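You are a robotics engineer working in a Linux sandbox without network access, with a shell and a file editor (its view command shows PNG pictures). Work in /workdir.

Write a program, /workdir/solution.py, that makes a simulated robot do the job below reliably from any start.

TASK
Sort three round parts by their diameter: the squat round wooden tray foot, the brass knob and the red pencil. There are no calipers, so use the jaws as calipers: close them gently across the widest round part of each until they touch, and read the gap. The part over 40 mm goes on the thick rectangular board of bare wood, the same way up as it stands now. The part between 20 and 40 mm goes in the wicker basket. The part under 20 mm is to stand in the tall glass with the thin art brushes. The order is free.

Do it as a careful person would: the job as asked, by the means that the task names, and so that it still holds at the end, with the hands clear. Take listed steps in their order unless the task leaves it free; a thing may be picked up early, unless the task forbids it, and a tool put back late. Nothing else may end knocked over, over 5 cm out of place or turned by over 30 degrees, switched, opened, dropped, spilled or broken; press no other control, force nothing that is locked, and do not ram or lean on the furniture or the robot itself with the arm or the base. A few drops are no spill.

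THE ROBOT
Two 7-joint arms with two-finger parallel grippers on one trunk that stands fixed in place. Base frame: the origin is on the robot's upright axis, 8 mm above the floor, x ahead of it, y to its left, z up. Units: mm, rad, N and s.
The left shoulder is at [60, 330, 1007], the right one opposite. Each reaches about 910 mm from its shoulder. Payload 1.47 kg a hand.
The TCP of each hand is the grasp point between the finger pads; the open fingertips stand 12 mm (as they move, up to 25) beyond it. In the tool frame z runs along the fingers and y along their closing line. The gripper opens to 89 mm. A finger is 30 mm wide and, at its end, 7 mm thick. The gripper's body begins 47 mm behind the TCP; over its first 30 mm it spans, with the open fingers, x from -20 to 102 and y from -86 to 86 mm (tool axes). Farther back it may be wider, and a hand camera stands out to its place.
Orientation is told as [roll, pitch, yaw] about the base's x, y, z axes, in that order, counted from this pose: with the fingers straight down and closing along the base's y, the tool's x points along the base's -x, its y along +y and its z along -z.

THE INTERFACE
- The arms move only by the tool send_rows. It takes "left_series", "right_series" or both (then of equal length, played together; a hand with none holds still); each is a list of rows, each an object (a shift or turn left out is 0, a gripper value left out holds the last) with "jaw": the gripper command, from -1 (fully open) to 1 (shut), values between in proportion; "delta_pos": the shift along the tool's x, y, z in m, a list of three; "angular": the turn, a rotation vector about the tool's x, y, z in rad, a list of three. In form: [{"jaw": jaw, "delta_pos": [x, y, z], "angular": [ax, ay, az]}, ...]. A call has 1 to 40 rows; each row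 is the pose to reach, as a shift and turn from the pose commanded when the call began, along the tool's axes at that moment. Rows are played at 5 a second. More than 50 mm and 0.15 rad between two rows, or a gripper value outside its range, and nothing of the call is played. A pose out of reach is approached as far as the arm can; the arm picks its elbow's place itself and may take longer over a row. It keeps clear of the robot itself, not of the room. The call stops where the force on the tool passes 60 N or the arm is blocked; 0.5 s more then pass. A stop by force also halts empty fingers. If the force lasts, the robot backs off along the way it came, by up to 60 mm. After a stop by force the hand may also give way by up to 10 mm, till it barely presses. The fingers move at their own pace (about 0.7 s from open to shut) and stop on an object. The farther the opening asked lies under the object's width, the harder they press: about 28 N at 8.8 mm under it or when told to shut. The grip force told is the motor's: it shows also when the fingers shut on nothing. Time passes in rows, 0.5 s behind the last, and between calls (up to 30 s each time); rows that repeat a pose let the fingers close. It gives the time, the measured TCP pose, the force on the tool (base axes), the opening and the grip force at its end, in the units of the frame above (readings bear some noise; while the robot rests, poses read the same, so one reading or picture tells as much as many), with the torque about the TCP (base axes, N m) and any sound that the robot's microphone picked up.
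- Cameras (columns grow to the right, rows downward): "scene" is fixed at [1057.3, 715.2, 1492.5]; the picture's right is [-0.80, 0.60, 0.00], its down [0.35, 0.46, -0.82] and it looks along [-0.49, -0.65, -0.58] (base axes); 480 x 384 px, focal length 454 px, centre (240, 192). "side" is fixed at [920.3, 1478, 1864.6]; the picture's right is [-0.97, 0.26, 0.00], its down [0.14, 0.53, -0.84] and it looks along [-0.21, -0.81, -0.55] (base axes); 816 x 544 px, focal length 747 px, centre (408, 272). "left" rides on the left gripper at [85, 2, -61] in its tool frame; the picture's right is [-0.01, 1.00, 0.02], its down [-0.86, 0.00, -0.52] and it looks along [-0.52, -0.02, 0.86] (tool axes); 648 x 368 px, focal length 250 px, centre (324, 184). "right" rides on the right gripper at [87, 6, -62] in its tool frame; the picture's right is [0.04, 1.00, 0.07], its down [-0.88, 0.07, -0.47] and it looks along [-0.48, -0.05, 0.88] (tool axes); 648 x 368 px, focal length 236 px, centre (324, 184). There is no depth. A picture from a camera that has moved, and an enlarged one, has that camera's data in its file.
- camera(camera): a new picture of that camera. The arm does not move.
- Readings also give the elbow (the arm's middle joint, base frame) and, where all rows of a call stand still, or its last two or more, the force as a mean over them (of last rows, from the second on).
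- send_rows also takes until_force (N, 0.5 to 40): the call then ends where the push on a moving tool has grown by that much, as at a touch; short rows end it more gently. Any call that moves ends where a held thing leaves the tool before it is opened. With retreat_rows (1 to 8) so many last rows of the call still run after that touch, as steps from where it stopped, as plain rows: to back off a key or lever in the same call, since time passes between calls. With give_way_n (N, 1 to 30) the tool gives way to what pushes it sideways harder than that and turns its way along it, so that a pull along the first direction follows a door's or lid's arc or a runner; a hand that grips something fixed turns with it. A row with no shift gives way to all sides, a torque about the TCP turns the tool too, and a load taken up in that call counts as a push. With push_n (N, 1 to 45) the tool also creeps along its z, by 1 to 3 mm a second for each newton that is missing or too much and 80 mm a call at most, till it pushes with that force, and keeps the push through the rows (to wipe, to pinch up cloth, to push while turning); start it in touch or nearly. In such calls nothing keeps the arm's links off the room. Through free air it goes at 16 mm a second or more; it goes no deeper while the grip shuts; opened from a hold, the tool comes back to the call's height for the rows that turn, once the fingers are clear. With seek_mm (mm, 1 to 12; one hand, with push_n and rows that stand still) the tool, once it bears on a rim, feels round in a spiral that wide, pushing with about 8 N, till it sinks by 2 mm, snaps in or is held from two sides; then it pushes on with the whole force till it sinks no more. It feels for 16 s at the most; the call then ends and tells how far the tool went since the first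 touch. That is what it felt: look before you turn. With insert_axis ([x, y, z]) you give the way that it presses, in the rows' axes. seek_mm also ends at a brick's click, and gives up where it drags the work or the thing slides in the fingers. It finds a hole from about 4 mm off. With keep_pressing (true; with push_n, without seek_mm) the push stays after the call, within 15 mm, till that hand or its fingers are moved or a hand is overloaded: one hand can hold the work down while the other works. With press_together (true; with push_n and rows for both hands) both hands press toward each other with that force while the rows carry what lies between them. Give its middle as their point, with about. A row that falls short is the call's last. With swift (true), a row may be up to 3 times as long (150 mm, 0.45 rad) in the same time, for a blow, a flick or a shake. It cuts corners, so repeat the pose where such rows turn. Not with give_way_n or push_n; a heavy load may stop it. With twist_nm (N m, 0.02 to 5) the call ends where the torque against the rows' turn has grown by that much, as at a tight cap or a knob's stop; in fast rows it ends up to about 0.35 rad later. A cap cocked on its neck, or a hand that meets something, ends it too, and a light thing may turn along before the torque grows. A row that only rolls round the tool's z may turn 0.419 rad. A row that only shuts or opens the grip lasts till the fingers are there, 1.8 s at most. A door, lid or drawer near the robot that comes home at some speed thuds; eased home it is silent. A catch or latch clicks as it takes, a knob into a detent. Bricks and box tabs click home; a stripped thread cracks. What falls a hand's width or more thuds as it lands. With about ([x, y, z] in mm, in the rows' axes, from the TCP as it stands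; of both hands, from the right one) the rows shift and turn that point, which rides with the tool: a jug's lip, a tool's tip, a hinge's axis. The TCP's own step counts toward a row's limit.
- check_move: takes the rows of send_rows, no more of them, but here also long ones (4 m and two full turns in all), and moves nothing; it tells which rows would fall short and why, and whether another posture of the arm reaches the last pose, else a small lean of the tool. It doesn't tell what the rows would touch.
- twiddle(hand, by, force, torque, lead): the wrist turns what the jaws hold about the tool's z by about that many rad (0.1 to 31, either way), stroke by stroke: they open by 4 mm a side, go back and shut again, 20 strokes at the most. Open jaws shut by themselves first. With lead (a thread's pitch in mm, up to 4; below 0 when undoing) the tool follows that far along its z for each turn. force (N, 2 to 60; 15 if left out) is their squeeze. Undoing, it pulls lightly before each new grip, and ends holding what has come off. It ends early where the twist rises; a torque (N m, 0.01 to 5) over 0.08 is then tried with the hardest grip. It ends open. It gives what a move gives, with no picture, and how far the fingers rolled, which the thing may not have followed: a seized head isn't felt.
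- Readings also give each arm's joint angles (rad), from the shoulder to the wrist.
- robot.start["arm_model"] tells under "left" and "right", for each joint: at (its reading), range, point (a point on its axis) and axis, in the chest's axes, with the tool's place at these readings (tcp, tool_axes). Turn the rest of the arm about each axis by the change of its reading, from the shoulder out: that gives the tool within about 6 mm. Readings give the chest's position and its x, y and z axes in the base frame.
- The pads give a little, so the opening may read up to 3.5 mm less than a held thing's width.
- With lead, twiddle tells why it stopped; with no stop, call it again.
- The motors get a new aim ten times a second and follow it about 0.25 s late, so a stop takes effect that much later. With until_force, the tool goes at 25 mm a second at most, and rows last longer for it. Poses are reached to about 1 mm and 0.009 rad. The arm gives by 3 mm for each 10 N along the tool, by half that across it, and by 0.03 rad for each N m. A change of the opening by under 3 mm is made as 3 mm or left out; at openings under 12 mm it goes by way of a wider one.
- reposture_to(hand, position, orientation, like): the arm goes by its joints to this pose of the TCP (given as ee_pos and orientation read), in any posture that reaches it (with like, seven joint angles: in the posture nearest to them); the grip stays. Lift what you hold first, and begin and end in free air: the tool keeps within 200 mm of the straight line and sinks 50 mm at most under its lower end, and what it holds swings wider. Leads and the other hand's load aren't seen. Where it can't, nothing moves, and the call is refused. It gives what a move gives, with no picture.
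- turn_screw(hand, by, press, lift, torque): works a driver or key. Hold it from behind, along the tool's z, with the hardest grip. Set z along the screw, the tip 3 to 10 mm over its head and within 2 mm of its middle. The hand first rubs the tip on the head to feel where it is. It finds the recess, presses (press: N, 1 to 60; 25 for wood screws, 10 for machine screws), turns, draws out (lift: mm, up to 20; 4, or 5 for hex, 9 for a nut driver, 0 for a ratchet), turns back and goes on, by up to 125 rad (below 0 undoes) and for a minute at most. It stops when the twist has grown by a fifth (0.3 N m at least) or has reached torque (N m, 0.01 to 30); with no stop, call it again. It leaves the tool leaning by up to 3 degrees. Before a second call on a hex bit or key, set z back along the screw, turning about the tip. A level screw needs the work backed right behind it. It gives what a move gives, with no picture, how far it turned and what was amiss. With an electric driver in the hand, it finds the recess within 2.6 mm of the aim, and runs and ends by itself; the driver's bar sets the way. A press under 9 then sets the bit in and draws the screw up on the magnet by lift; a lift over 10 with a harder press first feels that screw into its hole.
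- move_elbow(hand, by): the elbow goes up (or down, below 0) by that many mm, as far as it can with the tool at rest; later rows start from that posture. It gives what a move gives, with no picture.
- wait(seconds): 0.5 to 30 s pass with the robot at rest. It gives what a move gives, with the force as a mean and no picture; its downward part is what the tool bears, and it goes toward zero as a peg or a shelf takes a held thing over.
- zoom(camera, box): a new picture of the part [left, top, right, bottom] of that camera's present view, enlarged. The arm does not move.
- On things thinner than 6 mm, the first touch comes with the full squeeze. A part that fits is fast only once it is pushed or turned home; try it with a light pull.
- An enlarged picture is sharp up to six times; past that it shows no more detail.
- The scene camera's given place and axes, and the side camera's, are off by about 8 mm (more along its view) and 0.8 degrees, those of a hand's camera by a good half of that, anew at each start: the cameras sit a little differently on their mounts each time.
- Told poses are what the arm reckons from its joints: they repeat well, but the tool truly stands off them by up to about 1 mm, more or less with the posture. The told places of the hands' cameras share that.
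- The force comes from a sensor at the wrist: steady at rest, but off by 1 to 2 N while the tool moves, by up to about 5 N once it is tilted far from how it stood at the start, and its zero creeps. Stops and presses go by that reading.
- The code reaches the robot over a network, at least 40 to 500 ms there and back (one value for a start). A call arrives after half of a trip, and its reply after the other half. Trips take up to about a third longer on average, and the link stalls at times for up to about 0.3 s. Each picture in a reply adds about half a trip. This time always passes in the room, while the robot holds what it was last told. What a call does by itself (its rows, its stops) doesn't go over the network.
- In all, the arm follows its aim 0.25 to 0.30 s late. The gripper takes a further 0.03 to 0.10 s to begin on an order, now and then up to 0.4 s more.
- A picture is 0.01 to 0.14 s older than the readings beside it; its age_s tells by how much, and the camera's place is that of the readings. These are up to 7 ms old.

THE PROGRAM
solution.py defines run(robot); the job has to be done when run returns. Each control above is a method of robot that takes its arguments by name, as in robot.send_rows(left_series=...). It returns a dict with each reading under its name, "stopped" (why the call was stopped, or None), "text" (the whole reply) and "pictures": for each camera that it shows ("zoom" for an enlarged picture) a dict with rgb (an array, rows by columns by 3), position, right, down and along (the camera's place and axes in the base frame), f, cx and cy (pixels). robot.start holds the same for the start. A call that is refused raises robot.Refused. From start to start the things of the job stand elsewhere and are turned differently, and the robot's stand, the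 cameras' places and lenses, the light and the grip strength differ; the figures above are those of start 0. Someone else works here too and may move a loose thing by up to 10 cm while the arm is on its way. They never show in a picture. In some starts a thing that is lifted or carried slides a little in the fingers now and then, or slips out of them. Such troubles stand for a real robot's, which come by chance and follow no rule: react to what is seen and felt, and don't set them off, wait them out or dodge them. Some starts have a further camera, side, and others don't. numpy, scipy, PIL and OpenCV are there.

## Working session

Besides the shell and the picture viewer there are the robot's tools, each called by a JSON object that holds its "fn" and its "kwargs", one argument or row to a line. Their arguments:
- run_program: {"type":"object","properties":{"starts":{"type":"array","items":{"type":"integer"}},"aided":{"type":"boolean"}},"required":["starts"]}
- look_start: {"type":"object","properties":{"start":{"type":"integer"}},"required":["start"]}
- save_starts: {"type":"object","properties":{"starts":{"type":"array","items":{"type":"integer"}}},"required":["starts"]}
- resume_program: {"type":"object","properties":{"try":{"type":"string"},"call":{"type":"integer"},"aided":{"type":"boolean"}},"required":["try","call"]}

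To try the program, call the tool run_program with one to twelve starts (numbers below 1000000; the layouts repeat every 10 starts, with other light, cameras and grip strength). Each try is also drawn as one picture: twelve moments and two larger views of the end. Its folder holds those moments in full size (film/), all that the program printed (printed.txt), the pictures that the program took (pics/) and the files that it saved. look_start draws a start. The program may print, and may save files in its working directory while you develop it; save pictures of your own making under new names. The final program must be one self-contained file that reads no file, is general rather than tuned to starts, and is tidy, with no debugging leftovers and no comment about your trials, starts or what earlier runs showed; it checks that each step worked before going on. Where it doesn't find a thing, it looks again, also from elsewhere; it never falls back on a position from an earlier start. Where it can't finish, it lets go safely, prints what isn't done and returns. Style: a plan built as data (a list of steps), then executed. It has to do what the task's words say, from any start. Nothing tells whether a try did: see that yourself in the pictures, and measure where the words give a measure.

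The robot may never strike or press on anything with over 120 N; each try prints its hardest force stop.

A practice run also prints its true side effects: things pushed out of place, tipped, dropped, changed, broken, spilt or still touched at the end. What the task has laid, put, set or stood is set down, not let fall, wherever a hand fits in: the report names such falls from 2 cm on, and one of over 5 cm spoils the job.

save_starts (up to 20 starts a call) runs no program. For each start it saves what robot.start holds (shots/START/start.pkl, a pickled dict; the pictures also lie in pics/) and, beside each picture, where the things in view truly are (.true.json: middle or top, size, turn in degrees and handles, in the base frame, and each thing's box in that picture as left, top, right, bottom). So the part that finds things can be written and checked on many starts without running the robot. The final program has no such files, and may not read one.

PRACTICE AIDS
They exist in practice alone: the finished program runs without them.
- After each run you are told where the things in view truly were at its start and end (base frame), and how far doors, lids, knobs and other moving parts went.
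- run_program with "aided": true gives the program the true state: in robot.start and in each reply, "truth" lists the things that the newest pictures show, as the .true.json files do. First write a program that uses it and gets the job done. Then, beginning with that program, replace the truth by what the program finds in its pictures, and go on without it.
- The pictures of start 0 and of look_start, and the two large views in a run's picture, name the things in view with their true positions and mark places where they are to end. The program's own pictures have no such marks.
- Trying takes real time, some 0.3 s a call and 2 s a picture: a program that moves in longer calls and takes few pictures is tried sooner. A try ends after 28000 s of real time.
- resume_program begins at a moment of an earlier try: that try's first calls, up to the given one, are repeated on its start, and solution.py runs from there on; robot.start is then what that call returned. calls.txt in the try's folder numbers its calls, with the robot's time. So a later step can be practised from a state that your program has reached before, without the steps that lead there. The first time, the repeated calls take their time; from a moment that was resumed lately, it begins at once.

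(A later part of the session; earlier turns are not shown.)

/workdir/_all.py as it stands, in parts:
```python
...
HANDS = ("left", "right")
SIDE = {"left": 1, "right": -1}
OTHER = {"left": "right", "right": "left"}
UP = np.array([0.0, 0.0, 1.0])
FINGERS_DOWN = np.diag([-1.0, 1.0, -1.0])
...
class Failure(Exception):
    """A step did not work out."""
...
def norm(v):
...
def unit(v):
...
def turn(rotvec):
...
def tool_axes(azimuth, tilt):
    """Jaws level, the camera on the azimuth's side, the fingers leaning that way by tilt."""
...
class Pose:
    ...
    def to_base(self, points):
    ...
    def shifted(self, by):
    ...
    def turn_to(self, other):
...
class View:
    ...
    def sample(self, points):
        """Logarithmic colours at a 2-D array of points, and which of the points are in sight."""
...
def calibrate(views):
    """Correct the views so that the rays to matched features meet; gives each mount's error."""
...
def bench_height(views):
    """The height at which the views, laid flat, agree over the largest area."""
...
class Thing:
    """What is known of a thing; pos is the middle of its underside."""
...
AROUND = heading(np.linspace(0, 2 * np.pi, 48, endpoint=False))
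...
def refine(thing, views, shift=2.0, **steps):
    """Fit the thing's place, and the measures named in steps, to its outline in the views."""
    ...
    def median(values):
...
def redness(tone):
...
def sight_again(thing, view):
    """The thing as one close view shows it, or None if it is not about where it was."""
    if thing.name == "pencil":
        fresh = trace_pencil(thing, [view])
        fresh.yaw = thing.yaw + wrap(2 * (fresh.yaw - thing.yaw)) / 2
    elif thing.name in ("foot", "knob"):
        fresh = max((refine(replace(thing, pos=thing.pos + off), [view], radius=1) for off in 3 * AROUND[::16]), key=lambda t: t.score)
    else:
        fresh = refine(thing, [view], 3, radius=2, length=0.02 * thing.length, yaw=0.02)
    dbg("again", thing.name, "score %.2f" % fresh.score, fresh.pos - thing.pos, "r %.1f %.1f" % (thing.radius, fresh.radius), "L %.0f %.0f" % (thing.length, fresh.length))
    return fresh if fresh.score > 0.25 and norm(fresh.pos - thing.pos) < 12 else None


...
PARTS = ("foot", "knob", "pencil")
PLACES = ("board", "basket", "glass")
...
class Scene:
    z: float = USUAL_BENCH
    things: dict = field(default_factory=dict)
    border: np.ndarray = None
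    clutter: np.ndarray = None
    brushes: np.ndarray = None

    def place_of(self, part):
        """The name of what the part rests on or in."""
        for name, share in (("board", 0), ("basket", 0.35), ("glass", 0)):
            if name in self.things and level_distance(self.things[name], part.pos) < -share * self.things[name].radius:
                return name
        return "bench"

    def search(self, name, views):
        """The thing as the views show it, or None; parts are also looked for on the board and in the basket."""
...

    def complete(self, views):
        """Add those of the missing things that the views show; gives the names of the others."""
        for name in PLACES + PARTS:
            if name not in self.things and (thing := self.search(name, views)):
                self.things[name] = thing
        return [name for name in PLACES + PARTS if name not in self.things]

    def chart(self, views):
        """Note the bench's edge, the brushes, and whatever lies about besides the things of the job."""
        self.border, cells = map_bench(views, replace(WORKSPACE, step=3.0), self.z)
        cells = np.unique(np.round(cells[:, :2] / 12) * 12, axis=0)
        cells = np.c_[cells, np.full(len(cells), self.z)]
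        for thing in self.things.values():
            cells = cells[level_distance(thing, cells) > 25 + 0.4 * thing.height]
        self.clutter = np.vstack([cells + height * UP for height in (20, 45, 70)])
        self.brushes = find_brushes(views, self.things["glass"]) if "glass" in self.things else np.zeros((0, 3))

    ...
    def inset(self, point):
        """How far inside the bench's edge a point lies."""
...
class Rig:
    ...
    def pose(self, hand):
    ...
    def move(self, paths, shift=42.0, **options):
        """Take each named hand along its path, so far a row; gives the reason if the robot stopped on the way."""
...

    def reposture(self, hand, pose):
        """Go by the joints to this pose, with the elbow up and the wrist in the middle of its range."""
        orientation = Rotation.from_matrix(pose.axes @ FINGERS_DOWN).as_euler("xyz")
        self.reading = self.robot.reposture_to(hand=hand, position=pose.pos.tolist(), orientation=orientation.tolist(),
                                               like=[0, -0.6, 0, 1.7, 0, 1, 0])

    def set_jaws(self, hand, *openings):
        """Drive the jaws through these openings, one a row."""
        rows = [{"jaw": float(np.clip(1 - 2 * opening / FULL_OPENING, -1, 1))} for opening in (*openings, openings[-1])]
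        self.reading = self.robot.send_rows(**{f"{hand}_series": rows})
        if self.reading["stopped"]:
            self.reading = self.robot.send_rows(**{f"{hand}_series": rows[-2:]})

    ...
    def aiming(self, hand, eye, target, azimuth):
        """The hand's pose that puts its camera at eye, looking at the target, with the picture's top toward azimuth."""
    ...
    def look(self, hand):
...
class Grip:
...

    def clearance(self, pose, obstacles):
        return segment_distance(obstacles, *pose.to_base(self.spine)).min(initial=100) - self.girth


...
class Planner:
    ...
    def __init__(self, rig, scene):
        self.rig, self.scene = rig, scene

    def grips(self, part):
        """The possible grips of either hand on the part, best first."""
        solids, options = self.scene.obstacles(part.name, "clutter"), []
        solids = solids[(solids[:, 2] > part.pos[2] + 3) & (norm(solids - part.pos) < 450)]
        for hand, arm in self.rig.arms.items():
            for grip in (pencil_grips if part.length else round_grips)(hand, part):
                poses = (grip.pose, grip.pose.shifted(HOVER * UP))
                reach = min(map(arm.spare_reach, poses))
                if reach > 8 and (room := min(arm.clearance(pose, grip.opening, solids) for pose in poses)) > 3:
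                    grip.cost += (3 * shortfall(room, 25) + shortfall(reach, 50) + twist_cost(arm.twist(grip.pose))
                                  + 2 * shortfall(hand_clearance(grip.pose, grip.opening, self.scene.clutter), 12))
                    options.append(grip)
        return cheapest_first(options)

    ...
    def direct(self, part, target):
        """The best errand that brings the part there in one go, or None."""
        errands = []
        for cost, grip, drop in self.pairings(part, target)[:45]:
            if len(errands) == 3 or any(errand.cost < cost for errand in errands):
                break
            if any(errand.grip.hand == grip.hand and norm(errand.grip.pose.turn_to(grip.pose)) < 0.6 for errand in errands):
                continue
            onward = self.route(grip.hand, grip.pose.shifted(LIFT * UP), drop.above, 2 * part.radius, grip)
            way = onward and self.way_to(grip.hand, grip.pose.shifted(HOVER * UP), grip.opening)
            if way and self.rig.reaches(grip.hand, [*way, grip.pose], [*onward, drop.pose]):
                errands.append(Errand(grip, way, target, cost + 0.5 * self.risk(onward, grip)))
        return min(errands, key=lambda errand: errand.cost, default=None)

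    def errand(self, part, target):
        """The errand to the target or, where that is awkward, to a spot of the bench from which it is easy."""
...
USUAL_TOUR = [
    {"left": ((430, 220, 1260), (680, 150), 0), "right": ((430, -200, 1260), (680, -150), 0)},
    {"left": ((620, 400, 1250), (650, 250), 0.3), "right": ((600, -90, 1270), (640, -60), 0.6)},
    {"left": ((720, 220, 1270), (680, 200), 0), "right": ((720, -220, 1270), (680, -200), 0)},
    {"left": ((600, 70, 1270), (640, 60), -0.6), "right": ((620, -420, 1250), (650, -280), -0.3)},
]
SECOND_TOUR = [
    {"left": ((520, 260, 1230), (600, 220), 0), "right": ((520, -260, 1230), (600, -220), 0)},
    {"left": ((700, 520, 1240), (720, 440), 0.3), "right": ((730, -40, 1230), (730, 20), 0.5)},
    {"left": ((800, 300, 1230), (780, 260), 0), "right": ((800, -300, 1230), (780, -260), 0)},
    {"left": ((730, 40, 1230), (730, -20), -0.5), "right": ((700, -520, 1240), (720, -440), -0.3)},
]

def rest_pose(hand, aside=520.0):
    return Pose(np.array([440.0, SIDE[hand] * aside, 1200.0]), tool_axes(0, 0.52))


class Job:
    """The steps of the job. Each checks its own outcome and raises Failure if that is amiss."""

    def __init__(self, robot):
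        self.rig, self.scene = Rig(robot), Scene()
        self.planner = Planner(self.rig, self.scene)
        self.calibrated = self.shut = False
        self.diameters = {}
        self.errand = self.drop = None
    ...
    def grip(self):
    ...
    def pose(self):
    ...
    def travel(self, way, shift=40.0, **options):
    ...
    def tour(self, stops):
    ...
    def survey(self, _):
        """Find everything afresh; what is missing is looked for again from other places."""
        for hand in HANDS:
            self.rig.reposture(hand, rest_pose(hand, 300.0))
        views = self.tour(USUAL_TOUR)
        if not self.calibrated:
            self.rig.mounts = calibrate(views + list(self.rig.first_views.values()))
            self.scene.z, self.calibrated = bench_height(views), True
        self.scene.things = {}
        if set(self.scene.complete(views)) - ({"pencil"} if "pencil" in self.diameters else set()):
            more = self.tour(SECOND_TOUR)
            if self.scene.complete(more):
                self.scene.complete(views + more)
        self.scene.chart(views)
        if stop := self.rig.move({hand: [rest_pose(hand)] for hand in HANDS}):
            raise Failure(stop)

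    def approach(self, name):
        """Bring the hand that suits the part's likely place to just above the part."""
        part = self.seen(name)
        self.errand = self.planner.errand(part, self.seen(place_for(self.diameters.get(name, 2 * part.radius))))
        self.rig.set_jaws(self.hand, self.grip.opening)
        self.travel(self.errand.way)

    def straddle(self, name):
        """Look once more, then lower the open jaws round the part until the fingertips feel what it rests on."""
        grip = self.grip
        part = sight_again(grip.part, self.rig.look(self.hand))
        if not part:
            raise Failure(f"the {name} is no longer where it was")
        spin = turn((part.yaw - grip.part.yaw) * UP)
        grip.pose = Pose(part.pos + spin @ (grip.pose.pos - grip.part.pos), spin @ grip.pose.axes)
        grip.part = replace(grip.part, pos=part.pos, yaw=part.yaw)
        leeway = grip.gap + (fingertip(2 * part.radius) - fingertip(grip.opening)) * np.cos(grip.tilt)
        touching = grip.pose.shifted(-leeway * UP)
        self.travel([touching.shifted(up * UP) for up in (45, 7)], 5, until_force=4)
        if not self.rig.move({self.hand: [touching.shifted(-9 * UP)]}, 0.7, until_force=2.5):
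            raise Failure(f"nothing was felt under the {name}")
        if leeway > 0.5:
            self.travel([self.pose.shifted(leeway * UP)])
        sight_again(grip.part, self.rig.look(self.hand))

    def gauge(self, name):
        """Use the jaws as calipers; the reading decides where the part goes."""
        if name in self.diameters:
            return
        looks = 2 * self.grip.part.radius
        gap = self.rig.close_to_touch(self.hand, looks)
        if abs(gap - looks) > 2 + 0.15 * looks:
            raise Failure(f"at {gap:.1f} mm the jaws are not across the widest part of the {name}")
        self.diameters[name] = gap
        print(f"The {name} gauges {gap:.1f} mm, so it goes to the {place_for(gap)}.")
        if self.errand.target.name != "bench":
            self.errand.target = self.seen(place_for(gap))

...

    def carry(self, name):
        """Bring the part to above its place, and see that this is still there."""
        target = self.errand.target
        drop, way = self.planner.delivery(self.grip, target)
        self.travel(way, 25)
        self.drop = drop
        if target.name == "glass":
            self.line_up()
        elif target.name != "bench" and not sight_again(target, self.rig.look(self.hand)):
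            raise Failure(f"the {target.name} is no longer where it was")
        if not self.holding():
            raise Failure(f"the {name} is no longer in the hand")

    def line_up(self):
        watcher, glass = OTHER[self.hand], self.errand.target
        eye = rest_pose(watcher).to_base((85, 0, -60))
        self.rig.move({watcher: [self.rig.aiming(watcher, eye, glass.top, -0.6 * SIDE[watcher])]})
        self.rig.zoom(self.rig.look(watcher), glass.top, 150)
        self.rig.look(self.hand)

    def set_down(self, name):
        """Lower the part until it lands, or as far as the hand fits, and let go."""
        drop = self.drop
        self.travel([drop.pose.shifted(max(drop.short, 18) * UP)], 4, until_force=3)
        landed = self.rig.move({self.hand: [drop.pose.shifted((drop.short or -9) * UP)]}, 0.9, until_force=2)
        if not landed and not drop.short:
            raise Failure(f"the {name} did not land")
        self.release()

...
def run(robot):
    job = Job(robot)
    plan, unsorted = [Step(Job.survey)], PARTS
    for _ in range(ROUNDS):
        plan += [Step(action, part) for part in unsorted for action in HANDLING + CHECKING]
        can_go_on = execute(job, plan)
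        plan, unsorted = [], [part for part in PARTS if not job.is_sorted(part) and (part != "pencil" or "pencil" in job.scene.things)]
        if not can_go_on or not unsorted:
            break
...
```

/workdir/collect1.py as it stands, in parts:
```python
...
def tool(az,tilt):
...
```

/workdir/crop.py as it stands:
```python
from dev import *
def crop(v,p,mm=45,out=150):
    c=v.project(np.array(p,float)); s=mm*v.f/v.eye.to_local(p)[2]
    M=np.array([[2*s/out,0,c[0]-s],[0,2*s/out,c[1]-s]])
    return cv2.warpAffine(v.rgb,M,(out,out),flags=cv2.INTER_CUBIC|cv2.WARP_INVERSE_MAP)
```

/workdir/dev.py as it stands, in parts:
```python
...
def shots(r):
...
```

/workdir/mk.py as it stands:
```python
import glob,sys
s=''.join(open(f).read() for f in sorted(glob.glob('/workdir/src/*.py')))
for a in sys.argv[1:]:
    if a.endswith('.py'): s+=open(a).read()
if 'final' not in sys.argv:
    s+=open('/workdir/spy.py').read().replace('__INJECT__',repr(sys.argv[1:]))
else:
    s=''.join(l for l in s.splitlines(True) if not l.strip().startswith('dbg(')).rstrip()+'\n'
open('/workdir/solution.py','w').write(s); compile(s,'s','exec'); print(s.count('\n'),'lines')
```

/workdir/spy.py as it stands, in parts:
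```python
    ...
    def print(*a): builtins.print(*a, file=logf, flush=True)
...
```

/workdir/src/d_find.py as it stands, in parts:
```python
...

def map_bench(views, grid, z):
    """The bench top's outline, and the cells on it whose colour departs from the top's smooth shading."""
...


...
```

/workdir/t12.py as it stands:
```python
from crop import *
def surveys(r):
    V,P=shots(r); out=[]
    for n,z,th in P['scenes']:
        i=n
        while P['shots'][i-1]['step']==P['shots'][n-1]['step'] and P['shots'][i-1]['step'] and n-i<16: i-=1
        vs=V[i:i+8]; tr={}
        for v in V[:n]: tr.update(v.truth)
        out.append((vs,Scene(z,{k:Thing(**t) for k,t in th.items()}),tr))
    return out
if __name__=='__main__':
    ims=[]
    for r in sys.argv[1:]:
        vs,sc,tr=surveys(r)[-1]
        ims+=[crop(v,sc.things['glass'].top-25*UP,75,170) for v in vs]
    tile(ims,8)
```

View /workdir/v/a.png

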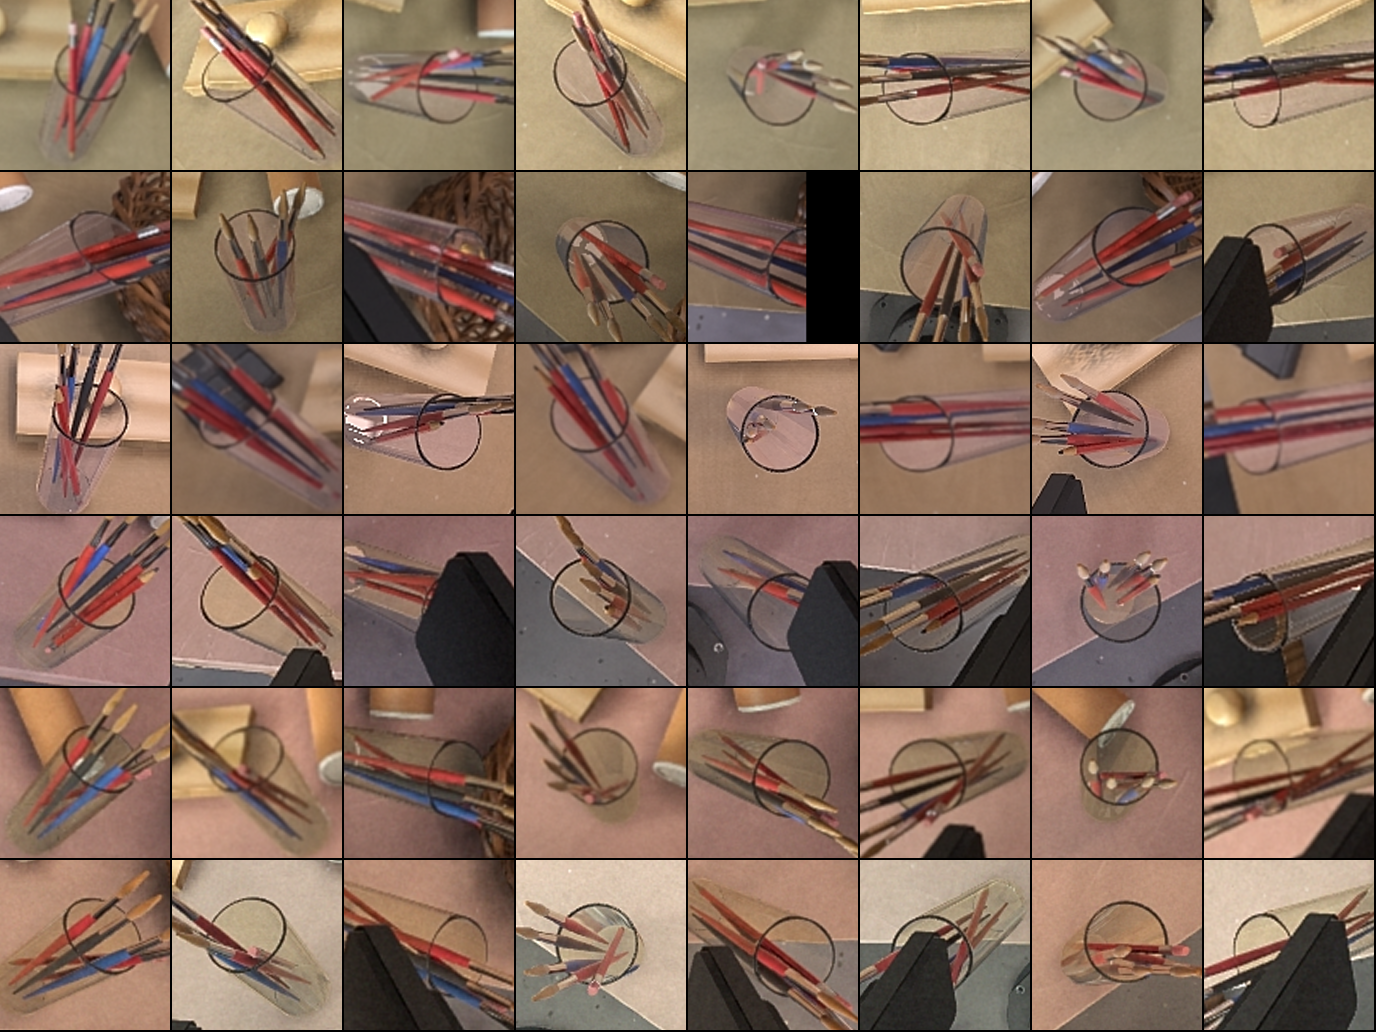

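```bash
cd /workdir && cat > t13.py <<'EOF'
from t12 import *
def red_in_glass(views, glass):
    """How much red the glass shows in each view."""
    amounts = []
    across, up = np.arange(-1.6, 1.6, 0.03) * glass.radius, np.arange(0.1, 1, 0.02) * glass.height
    for view in views:
        side = unit(np.cross(UP, glass.pos - view.eye.pos))
        tone, seen = view.sample(glass.pos + up[:, None, None] * UP + across[:, None] * side)
        red = redness(tone)
        red = np.clip(red - np.percentile(red, 30, axis=1)[:, None] - 0.1, 0, 0.3)
        amounts.append((red*seen)[:, abs(across) < glass.radius].mean())
    return np.array(amounts)
for r in sorted(d.split('/')[-1] for d in glob.glob('runs/009_*')):
    S=surveys(r); ref=None
    for vs,sc,tr in S:
        g=sc.things['glass']; a=red_in_glass(vs,g)
        if ref is not None: print(r,'pencil' in sc.things,a/ref,'med %.2f sum %.2f'%(np.median(a/ref),a.sum()/ref.sum()))
        if 'pencil' in sc.things: ref=a
dbg=print
import dev; dev.dbg=print
for r in sorted(d.split('/')[-1] for d in glob.glob('runs/009_*')):
    V,P=shots(r)
    I=[i for i,s in enumerate(P['shots']) if s['step']==('carry','pencil')]
    if len(I)<3: continue
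    g=Thing(**[s for s in P['scenes'] if s[0]<=I[-1]][-1][2]['glass'])
    sight_again(g,V[I[-2]]); print('   moved:',[round(refine(replace(g,pos=g.pos+o),[V[I[-2]]],3,radius=2).score,2) for o in 50*AROUND[::8]])
EOF
python t13.py | sed 's/np.float64//g'
```

```text
009_start30 True [0.95 0.98 0.98 0.96 0.88 0.91 0.93 0.94] med 0.95 sum 0.94
009_start30 True [1.06 1.   0.99 1.02 1.05 0.99 0.93 1.07] med 1.01 sum 1.01
009_start30 False [1.62 1.54 1.52 2.11 1.29 1.6  1.93 1.69] med 1.61 sum 1.63
009_start31 True [1.02 1.02 1.46 0.97 1.02 1.06 1.   1.05] med 1.02 sum 1.03
009_start31 True [1.04 0.95 1.08 1.02 1.   0.98 1.02 0.93] med 1.01 sum 1.01
009_start31 True [0.96 1.09 0.71 0.93 1.   1.02 1.   1.12] med 1.00 sum 0.98
009_start31 True [1.03 1.03 0.95 1.08 0.99 1.   0.99 0.93] med 0.99 sum 1.01
009_start31 False [1.36 1.48 1.96 1.41 1.27 1.18 1.33 1.45] med 1.39 sum 1.36
009_start32 True [0.98 0.95 0.91 1.   1.12 1.03 0.92 0.98] med 0.98 sum 0.97
009_start32 True [0.99 1.03 1.07 0.99 1.03 1.05 1.1  1.05] med 1.04 sum 1.04
009_start32 False [1.59 1.32 1.56 1.4  1.62 1.67 1.65 1.4 ] med 1.58 sum 1.50
009_start33 True [1.01 1.04 0.99 1.03 1.04 1.02 1.01 1.02] med 1.02 sum 1.02
009_start33 True [0.99 1.03 1.06 0.98 1.69 0.97 1.   1.  ] med 1.00 sum 1.01
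009_start33 False [1.42 1.36 1.54 1.67 1.3  1.39 1.41 1.74] med 1.41 sum 1.48
009_start34 True [1.   0.95 1.02 1.06 0.98 1.12 0.99 1.  ] med 1.00 sum 1.00
009_start34 True [0.97 1.11 0.97 0.88 1.02 1.29 1.02 0.93] med 1.00 sum 1.00
009_start34 True [1.01 0.92 1.06 0.97 0.99 0.74 1.01 1.08] med 1.00 sum 1.00
009_start34 True [1.   0.97 1.03 1.04 1.   1.   0.94 1.02] med 1.00 sum 1.00
009_start34 True [1.   1.03 0.87 0.95 1.03 1.26 1.02 0.93] med 1.01 sum 0.98
009_start34 True [0.99 1.05 1.05 1.12 0.96 1.17 1.03 1.05] med 1.05 sum 1.02
009_start34 True [1.01 0.98 1.03 0.83 1.02 0.98 0.96 1.01] med 0.99 sum 0.99
009_start34 True [1.01 1.05 1.   1.09 1.   0.84 0.95 1.11] med 1.01 sum 1.00
009_start34 True [1.   0.95 0.94 0.99 0.98 1.13 1.05 0.98] med 0.99 sum 0.99
009_start35 True [1.05 1.07 1.04 1.04 1.   0.97 1.01 1.16] med 1.04 sum 1.03
009_start35 True [1.   1.12 1.02 0.98 1.02 1.   1.   0.63] med 1.00 sum 1.01
009_start35 True [1.03 0.97 0.97 0.96 1.   0.97 0.99 1.35] med 0.98 sum 0.99
009_start35 False [1.27 1.69 1.19 1.41 1.36 1.19 1.37 0.43] med 1.31 sum 1.35
009_start36 True [1.   1.1  0.95 1.   1.   1.15 0.98 1.11] med 1.00 sum 1.04
009_start36 True [0.99 0.95 0.94 0.97 0.87 1.01 0.84 1.06] med 0.96 sum 0.97
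009_start36 False [1.58 1.29 1.48 1.09 1.15 1.64 2.01 1.4 ] med 1.44 sum 1.40
009_start36 False [1.58 1.28 1.52 1.17 1.09 1.49 1.75 1.56] med 1.50 sum 1.40
009_start37 True [1.   0.99 1.   0.79 0.99 0.94 0.93 1.32] med 0.99 sum 1.00
009_start37 True [0.96 1.06 0.97 1.17 1.02 1.04 1.02 1.11] med 1.03 sum 1.02
009_start37 True [1.04 0.91 1.02 0.96 1.   1.06 1.12 0.86] med 1.01 sum 1.00
009_start37 True [1.03 0.98 1.   1.09 0.99 0.91 0.87 0.83] med 0.99 sum 0.98
009_start37 False [1.   1.15 1.25 1.01 1.4  1.59 2.41 1.58] med 1.32 sum 1.33
009_start38 True [1.   0.94 0.69 1.01 0.42 1.05 1.01 0.34] med 0.97 sum 0.96
009_start38 True [0.99 1.09 1.11 1.03 1.62 0.92 0.97 1.09] med 1.06 sum 1.02
009_start38 False [1.22 0.99 0.8  1.88 3.15 2.11 2.4  0.89] med 1.55 sum 1.66
009_start38 False [1.25 1.06 1.2  1.97 2.96 2.4  2.28 0.96] med 1.61 sum 1.71
009_start39 True [0.98 1.   1.01 1.01 0.99 1.02 0.97 0.98] med 0.99 sum 0.99
009_start39 True [1.01 0.99 1.01 0.98 1.01 1.   1.01 0.94] med 1.00 sum 1.00
009_start39 False [1.41 1.6  1.49 1.88 1.43 1.2  1.49 1.27] med 1.46 sum 1.49
again glass score 0.51 [-0.03  1.86  0.  ] r 29.4 29.7 L 0 0
   moved: [(-0.08), (-0.17), (-0.11), (-0.09), (-0.11), (-0.11)]
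again glass score 0.58 [-0.22 -0.11  0.  ] r 32.9 32.9 L 0 0
   moved: [(-0.12), (-0.15), (-0.05), (-0.11), (-0.16), (-0.16)]
again glass score 0.11 [ 1.41 -0.07  0.  ] r 33.0 33.2 L 0 0
   moved: [(-0.04), (-0.28), (-0.07), (-0.13), (-0.09), (-0.12)]
again glass score 0.33 [-1.79  0.94  0.  ] r 31.4 31.4 L 0 0
   moved: [(-0.15), (-0.17), (-0.11), (-0.13), (-0.09), (-0.17)]
again glass score -0.18 [-0.42  0.41  0.  ] r 30.8 30.5 L 0 0
   moved: [(-0.08), (0.07), (-0.1), (-0.03), (-0.08), (-0.05)]
again glass score 0.36 [-0.33  2.86  0.  ] r 32.0 32.2 L 0 0
   moved: [(-0.02), (-0.1), (-0.08), (-0.08), (-0.16), (-0.09)]
again glass score 0.35 [ 0.8  -2.59  0.  ] r 31.4 32.1 L 0 0
   moved: [(-0.07), (-0.17), (-0.18), (-0.2), (-0.18), (-0.23)]
again glass score 0.04 [-4.31 -3.7   0.  ] r 33.0 29.6 L 0 0
   moved: [(-0.26), (-0.18), (-0.12), (-0.07), (-0.08), (-0.08)]
again glass score 0.51 [-0.05 -0.    0.  ] r 33.2 33.5 L 0 0
   moved: [(-0.19), (-0.07), (-0.08), (-0.05), (-0.16), (-0.24)]
```

```bash
cd /workdir && python - <<'EOF'
p='/workdir/src/d_find.py'; s=open(p).read()
s=s.replace('''def map_bench(''','''def red_in_glass(views, glass):
    """How much red shows through the glass, as a mean over the views."""
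    across, up = np.arange(-1.6, 1.6, 0.03) * glass.radius, np.arange(0.1, 1, 0.02) * glass.height
    inside, total, count = abs(across) < glass.radius, 0.0, 1
    for view in views:
        side = unit(np.cross(UP, glass.pos - view.eye.pos))
        tone, seen = view.sample(glass.pos + up[:, None, None] * UP + across[:, None] * side)
        red = np.clip(redness(tone) - np.percentile(redness(tone), 30, axis=1)[:, None] - 0.1, 0, 0.3)
        total, count = total + red[seen & inside].sum(), count + (seen & inside).sum()
    return total / count


def has_swung(view, far, near, hinge):
    """Whether the view shows the held pencil turned about the hinge, off the line between these two ends."""
    angles = np.radians(np.arange(-60, 61, 1.5))
    lines = near + np.linspace(0.3, 0.7, 30)[:, None, None] * (turn(angles[:, None] * hinge) @ (far - near))
    side = unit(np.cross(lines - near, lines - view.eye.pos))
    red = np.array([redness(view.sample(lines + off * side)[0]) for off in range(-10, 11)])
    ridge = np.clip(red[7:-7] - np.maximum(red[:-14], red[14:]), 0, 0.3).mean(1).max(0)
    return ridge.max() > ridge[abs(angles) < 0.03].max() + 0.1


def map_bench(''')
open(p,'w').write(s)
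EOF
cat > t13.py <<'EOF'
from t12 import *
for r in sorted(d.split('/')[-1] for d in glob.glob('runs/'+sys.argv[1]+'_*')):
    S=surveys(r); ref=None; o=[]
    for vs,sc,tr in S:
        g=sc.things['glass']; a=red_in_glass(vs,g); out='pencil' in sc.things and sc.place_of(sc.things['pencil'])!='glass'
        if ref is not None: o.append('%s%.2f'%('' if out else '*',a/ref))
        if out: ref=a
    V,P=shots(r)
    I=[i for i,s in enumerate(P['shots']) if s['step']==('carry','pencil')]
    print(r,*o,end=' ')
    if len(I)>=3:
        w=V[I[-2]]; tool=V[I[-1]].tool; far,near=tool.to_base(P['grips'][-1][1]); y=tool.axes[:,1]
        print('| watcher %.2f'%(red_in_glass([w],g)/ref),'moved',np.array([red_in_glass([w],replace(g,pos=g.pos+o))/ref for o in 70*AROUND[::6]]).round(1),''.join('X' if has_swung(w,near+turn(np.radians(a)*y)@(far-near),near,y) else '.' for a in (-30,-12,-8,-6,-4,-2,0,2,4,6,8,12,30)),end='')
    print()
EOF
python t13.py 009
```

```text
009_start30 0.94 1.01 *1.63 | watcher 1.07 moved [0.  0.6 1.  0.  0.  0.  0.5 0.1] X...........X
009_start31 1.02 1.01 0.98 1.02 *1.36 | watcher 0.61 moved [0.1 0.6 0.7 0.1 0.  0.  0.4 0.1] XX.........XX
009_start32 0.97 1.03 *1.50 | watcher 1.30 moved [0.  1.4 1.1 0.  0.  0.2 0.6 0. ] XXX......XXXX
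009_start33 1.02 1.01 *1.48 | watcher 1.59 moved [0.  1.3 1.1 0.1 0.  0.4 0.8 0. ] XXXX.......XX
009_start34 1.00 1.00 1.00 1.00 0.98 1.01 0.99 1.00 0.99 
009_start35 1.02 1.01 0.98 *1.37 | watcher 1.29 moved [0.  0.  0.6 0.4 0.  0.3 2.  0.2] XX.........XX
009_start36 1.02 0.98 *1.40 *1.40 | watcher 1.13 moved [0.  0.4 1.3 0.1 0.  0.3 0.6 0. ] .............
009_start37 0.99 1.02 1.00 0.98 *1.32 | watcher 1.63 moved [0.  0.  1.  0.1 0.  0.1 1.7 2. ] X...........X
009_start38 0.99 1.01 *1.68 *1.72 | watcher 1.24 moved [0.  0.  0.6 0.1 0.2 0.3 1.4 0.2] XXXXXXXXXXXX.
009_start39 0.99 1.00 *1.49 | watcher 1.11 moved [0.2 0.5 1.  0.  0.  0.5 0.1 0.1] XXX.......XXX
```

```bash
cd /workdir && cat > t14.py <<'EOF'
from t12 import *
for r in sorted(d.split('/')[-1] for d in glob.glob('runs/'+sys.argv[1]+'_*')):
    V,P=shots(r)
    I=[i for i,s in enumerate(P['shots']) if s['step']==('carry','pencil')]
    if len(I)>=3:
        v=V[I[-1]]; far,near=v.tool.to_base(P['grips'][-1][1])
        tone,seen=v.sample(np.linspace(near,far,41)[None,8:]+np.array([-2,0,2])[:,None,None]*v.tool.axes[:,1]); red=redness(tone).max(0)
        print(r,' '.join('%2d'%(x*10) if s else ' -' for x,s in zip(red,seen.all(0))))
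EOF
python t14.py 009; python t14.py 008
```

```text
009_start30  -  -  -  -  9  9  9 10  9  9  9  9  9  9 10 10  9 10 10 10 10 10 10 10  9  9  9  9  9  8  2  2  1
009_start31  -  -  - 10 10 10 11 11 11 11 10  9 10 10  9  9  9  9  9  9  9  9  9  9  9  -  -  -  -  -  -  -  -
009_start32  -  -  -  9  9  9 10 10 10 10 10 10 10 10 10  9  9  9  9  9  9  9  9  9  8  8  8  8  7  7  2  2  -
009_start33  -  -  -  -  - 10 10 10 10 10 10 10 10 10 10 10 10 10 10  9  9  8  9  9  9  8  9  8  2  2  2  4  4
009_start35  -  -  -  -  9  9 10 10 10 10  9  9  9  9  9  9  9  9  9  9  9  9  9  8  8  8  8  8  8  6  6  8  8
009_start36  -  -  -  -  -  -  -  -  -  -  -  -  -  -  -  -  -  -  -  -  -  -  -  -  -  -  -  -  -  -  -  -  -
009_start37  -  -  -  -  9  9  9  9  9  9  9  9  9  9  9  8  9  9 10 10  9 10  9  9  9  8  8  7  7  7  6  3  3
009_start38  -  -  -  -  -  -  -  -  -  -  -  -  -  -  -  -  -  -  -  -  -  -  -  -  -  -  -  -  -  -  -  -  -
009_start39  -  -  -  8  8  9  9  9 10  9  9  9  9  9  9  9  9  9  9  8  8  8  8  8  8  8  8  7  7  7  3  2  3
008_start17  -  -  -  -  9  9  8  8  8  9  8  8  9  9  9  9  9  9 10  9 10  9  9 10  9  8  8  8  7  7  3  3  4
```

```bash
cd /workdir && cat > ed.py <<'EOF'
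def sub(name,*pairs):
    import glob
    p=glob.glob('/workdir/src/%s_*.py'%name)[0] if len(name)==1 else '/workdir/'+name; s=open(p).read()
    for a,b in zip(pairs[::2],pairs[1::2]):
        if isinstance(a,tuple):
            i=s.index(a[0]); j=s.index(a[1],i) if a[1] else len(s); s=s[:i]+b+s[j:]
        else:
            assert s.count(a)==1,(s.count(a),a); s=s.replace(a,b)
    open(p,'w').write(s)
EOF
python - <<'EOF'
from ed import sub
sub('d',('def has_swung(','def map_bench('),'''def shaft_runs_out(view, far, near):
    """Whether the view shows the pencil's red shaft as far out as it should between these two ends."""
    line = near + np.outer(np.linspace(0.35, 0.84, 30), far - near)
    tone, seen = view.sample(line + np.array([-2, 0, 2])[:, None, None] * view.tool.axes[:, 1])
    red = redness(tone).max(0)[seen.all(0)]
    return red[-3:].max() > 0.55 * red.max()


''')
sub('e',"    brushes: np.ndarray = None\n","    brushes: np.ndarray = None\n    red_of_brushes: float = np.inf\n",
('    def complete(self','    def chart(self'),'''    def complete(self, views, names=PLACES + PARTS):
        """Add those of the missing things that the views show; gives the names of the others."""
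        for name in names:
            if name not in self.things and (thing := self.search(name, views)):
                self.things[name] = thing
        return [name for name in names if name not in self.things]

    def look_into_glass(self, views):
        """The pencil stands in the glass if more red shows there than while the pencil lay elsewhere."""
        if glass := self.things.get("glass"):
            red = red_in_glass(views, glass)
            if red > 1.16 * self.red_of_brushes:
                self.things["pencil"] = Thing("pencil", glass.top, glass.radius + 5, 50)
            elif "pencil" in self.things:
                self.red_of_brushes = red

''',
'''    if thing.name == "pencil":
        return thing.top''','''    if thing.name == "pencil" and thing.length:
        return thing.top''')
sub('f',('    def reposture(self','    def set_jaws('),'''    def reposture(self, hand, pose, like):
        """Go by the joints to this pose, in the posture nearest to these joint angles."""
        orientation = Rotation.from_matrix(pose.axes @ FINGERS_DOWN).as_euler("xyz")
        self.reading = self.robot.reposture_to(hand=hand, position=pose.pos.tolist(), orientation=orientation.tolist(),
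                                               like=like)

''')
sub('g',"        self.rig, self.scene = rig, scene\n","        self.rig, self.scene = rig, scene\n        self.failed_grips = []\n",
"self.scene.clutter), 12))\n","self.scene.clutter), 12)\n                                  + 0.7 * sum(map(grip.is_like, self.failed_grips)))\n",
"    def clearance(self, pose, obstacles):\n","""    def is_like(self, other):
        return self.hand == other.hand and norm(self.pose.pos - other.pose.pos) < 30 and norm(self.pose.turn_to(other.pose)) < 0.6

    def clearance(self, pose, obstacles):
""",
"errand.grip.hand == grip.hand and norm(errand.grip.pose.turn_to(grip.pose)) < 0.6 for","grip.is_like(errand.grip) for")
sub('h',('def rest_pose(','class Job'),'''# Elbow up and wrist in the middle of its range, with the upper arm leaning back or forward.
LEANING_BACK, LEANING_FORWARD = [0, -0.6, 0, 1.7, 0, 1, 0], [-0.8, 0.6, 0.5, 1.5, 0, 1, 0]


def lookout_pose(hand):
    return Pose(np.array([440.0, SIDE[hand] * 300, 1200]), tool_axes(0, 0.52))


def rest_pose(hand):
    return Pose(np.array([600.0, SIDE[hand] * 560, 1200]), tool_axes(0, 0.52))


''',
("        for hand in HANDS:\n            self.rig.reposture","    def approach("),'''        for hand in HANDS:
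            self.rig.reposture(hand, lookout_pose(hand), LEANING_BACK)
        scene, views = self.scene, self.tour(USUAL_TOUR)
        if not self.calibrated:
            self.rig.mounts = calibrate(views + list(self.rig.first_views.values()))
            scene.z, self.calibrated = bench_height(views), True
        scene.things = {}
        scene.complete(views, PLACES)
        scene.look_into_glass(views)
        if scene.complete(views):
            more = self.tour(SECOND_TOUR)
            if scene.complete(more):
                scene.complete(views + more)
        scene.look_into_glass(views)
        scene.chart(views)
        for hand in HANDS:
            self.rig.reposture(hand, rest_pose(hand), LEANING_FORWARD)

''',
("        if not self.rig.move({self.hand: [touching.shifted(-9","    def gauge("),'''        if not self.rig.move({self.hand: [touching.shifted(-9 * UP)]}, 0.7, until_force=2.5):
            if self.scene.inset(grip.pose.pos) > 10:
                raise Failure(f"nothing was felt under the {name}")
            leeway += 6  # this end of the part stands out over the bench's edge
        if leeway > 0.5:
            self.travel([self.pose.shifted(leeway * UP)])

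''',
('        self.rig.look(self.hand)\n\n    def carry','\n    def carry'),'',
("    def line_up(","    def set_down("),'''    def check_over_glass(self):
        """The holding hand's camera shows how the pencil hangs; only the other one's shows the glass under it."""
        watcher, glass = OTHER[self.hand], self.errand.target
        if not shaft_runs_out(self.rig.look(self.hand), *self.pose.to_base(self.grip.spine)):
            raise Failure("the pencil has shifted in the fingers")
        eye = rest_pose(watcher).to_base((85, 0, -60))
        self.rig.move({watcher: [self.rig.aiming(watcher, eye, glass.top, -0.6 * SIDE[watcher])]})
        dbg("watch", red_in_glass([self.rig.look(watcher)], glass) / self.scene.red_of_brushes)
        if red_in_glass([self.rig.look(watcher)], glass) < 0.25 * self.scene.red_of_brushes:
            raise Failure("the glass is no longer where it was")

''',"self.line_up()","self.check_over_glass()",
' and (part != "pencil" or "pencil" in job.scene.things)','')
EOF
python mk.py
```

```text
1507 lines
```

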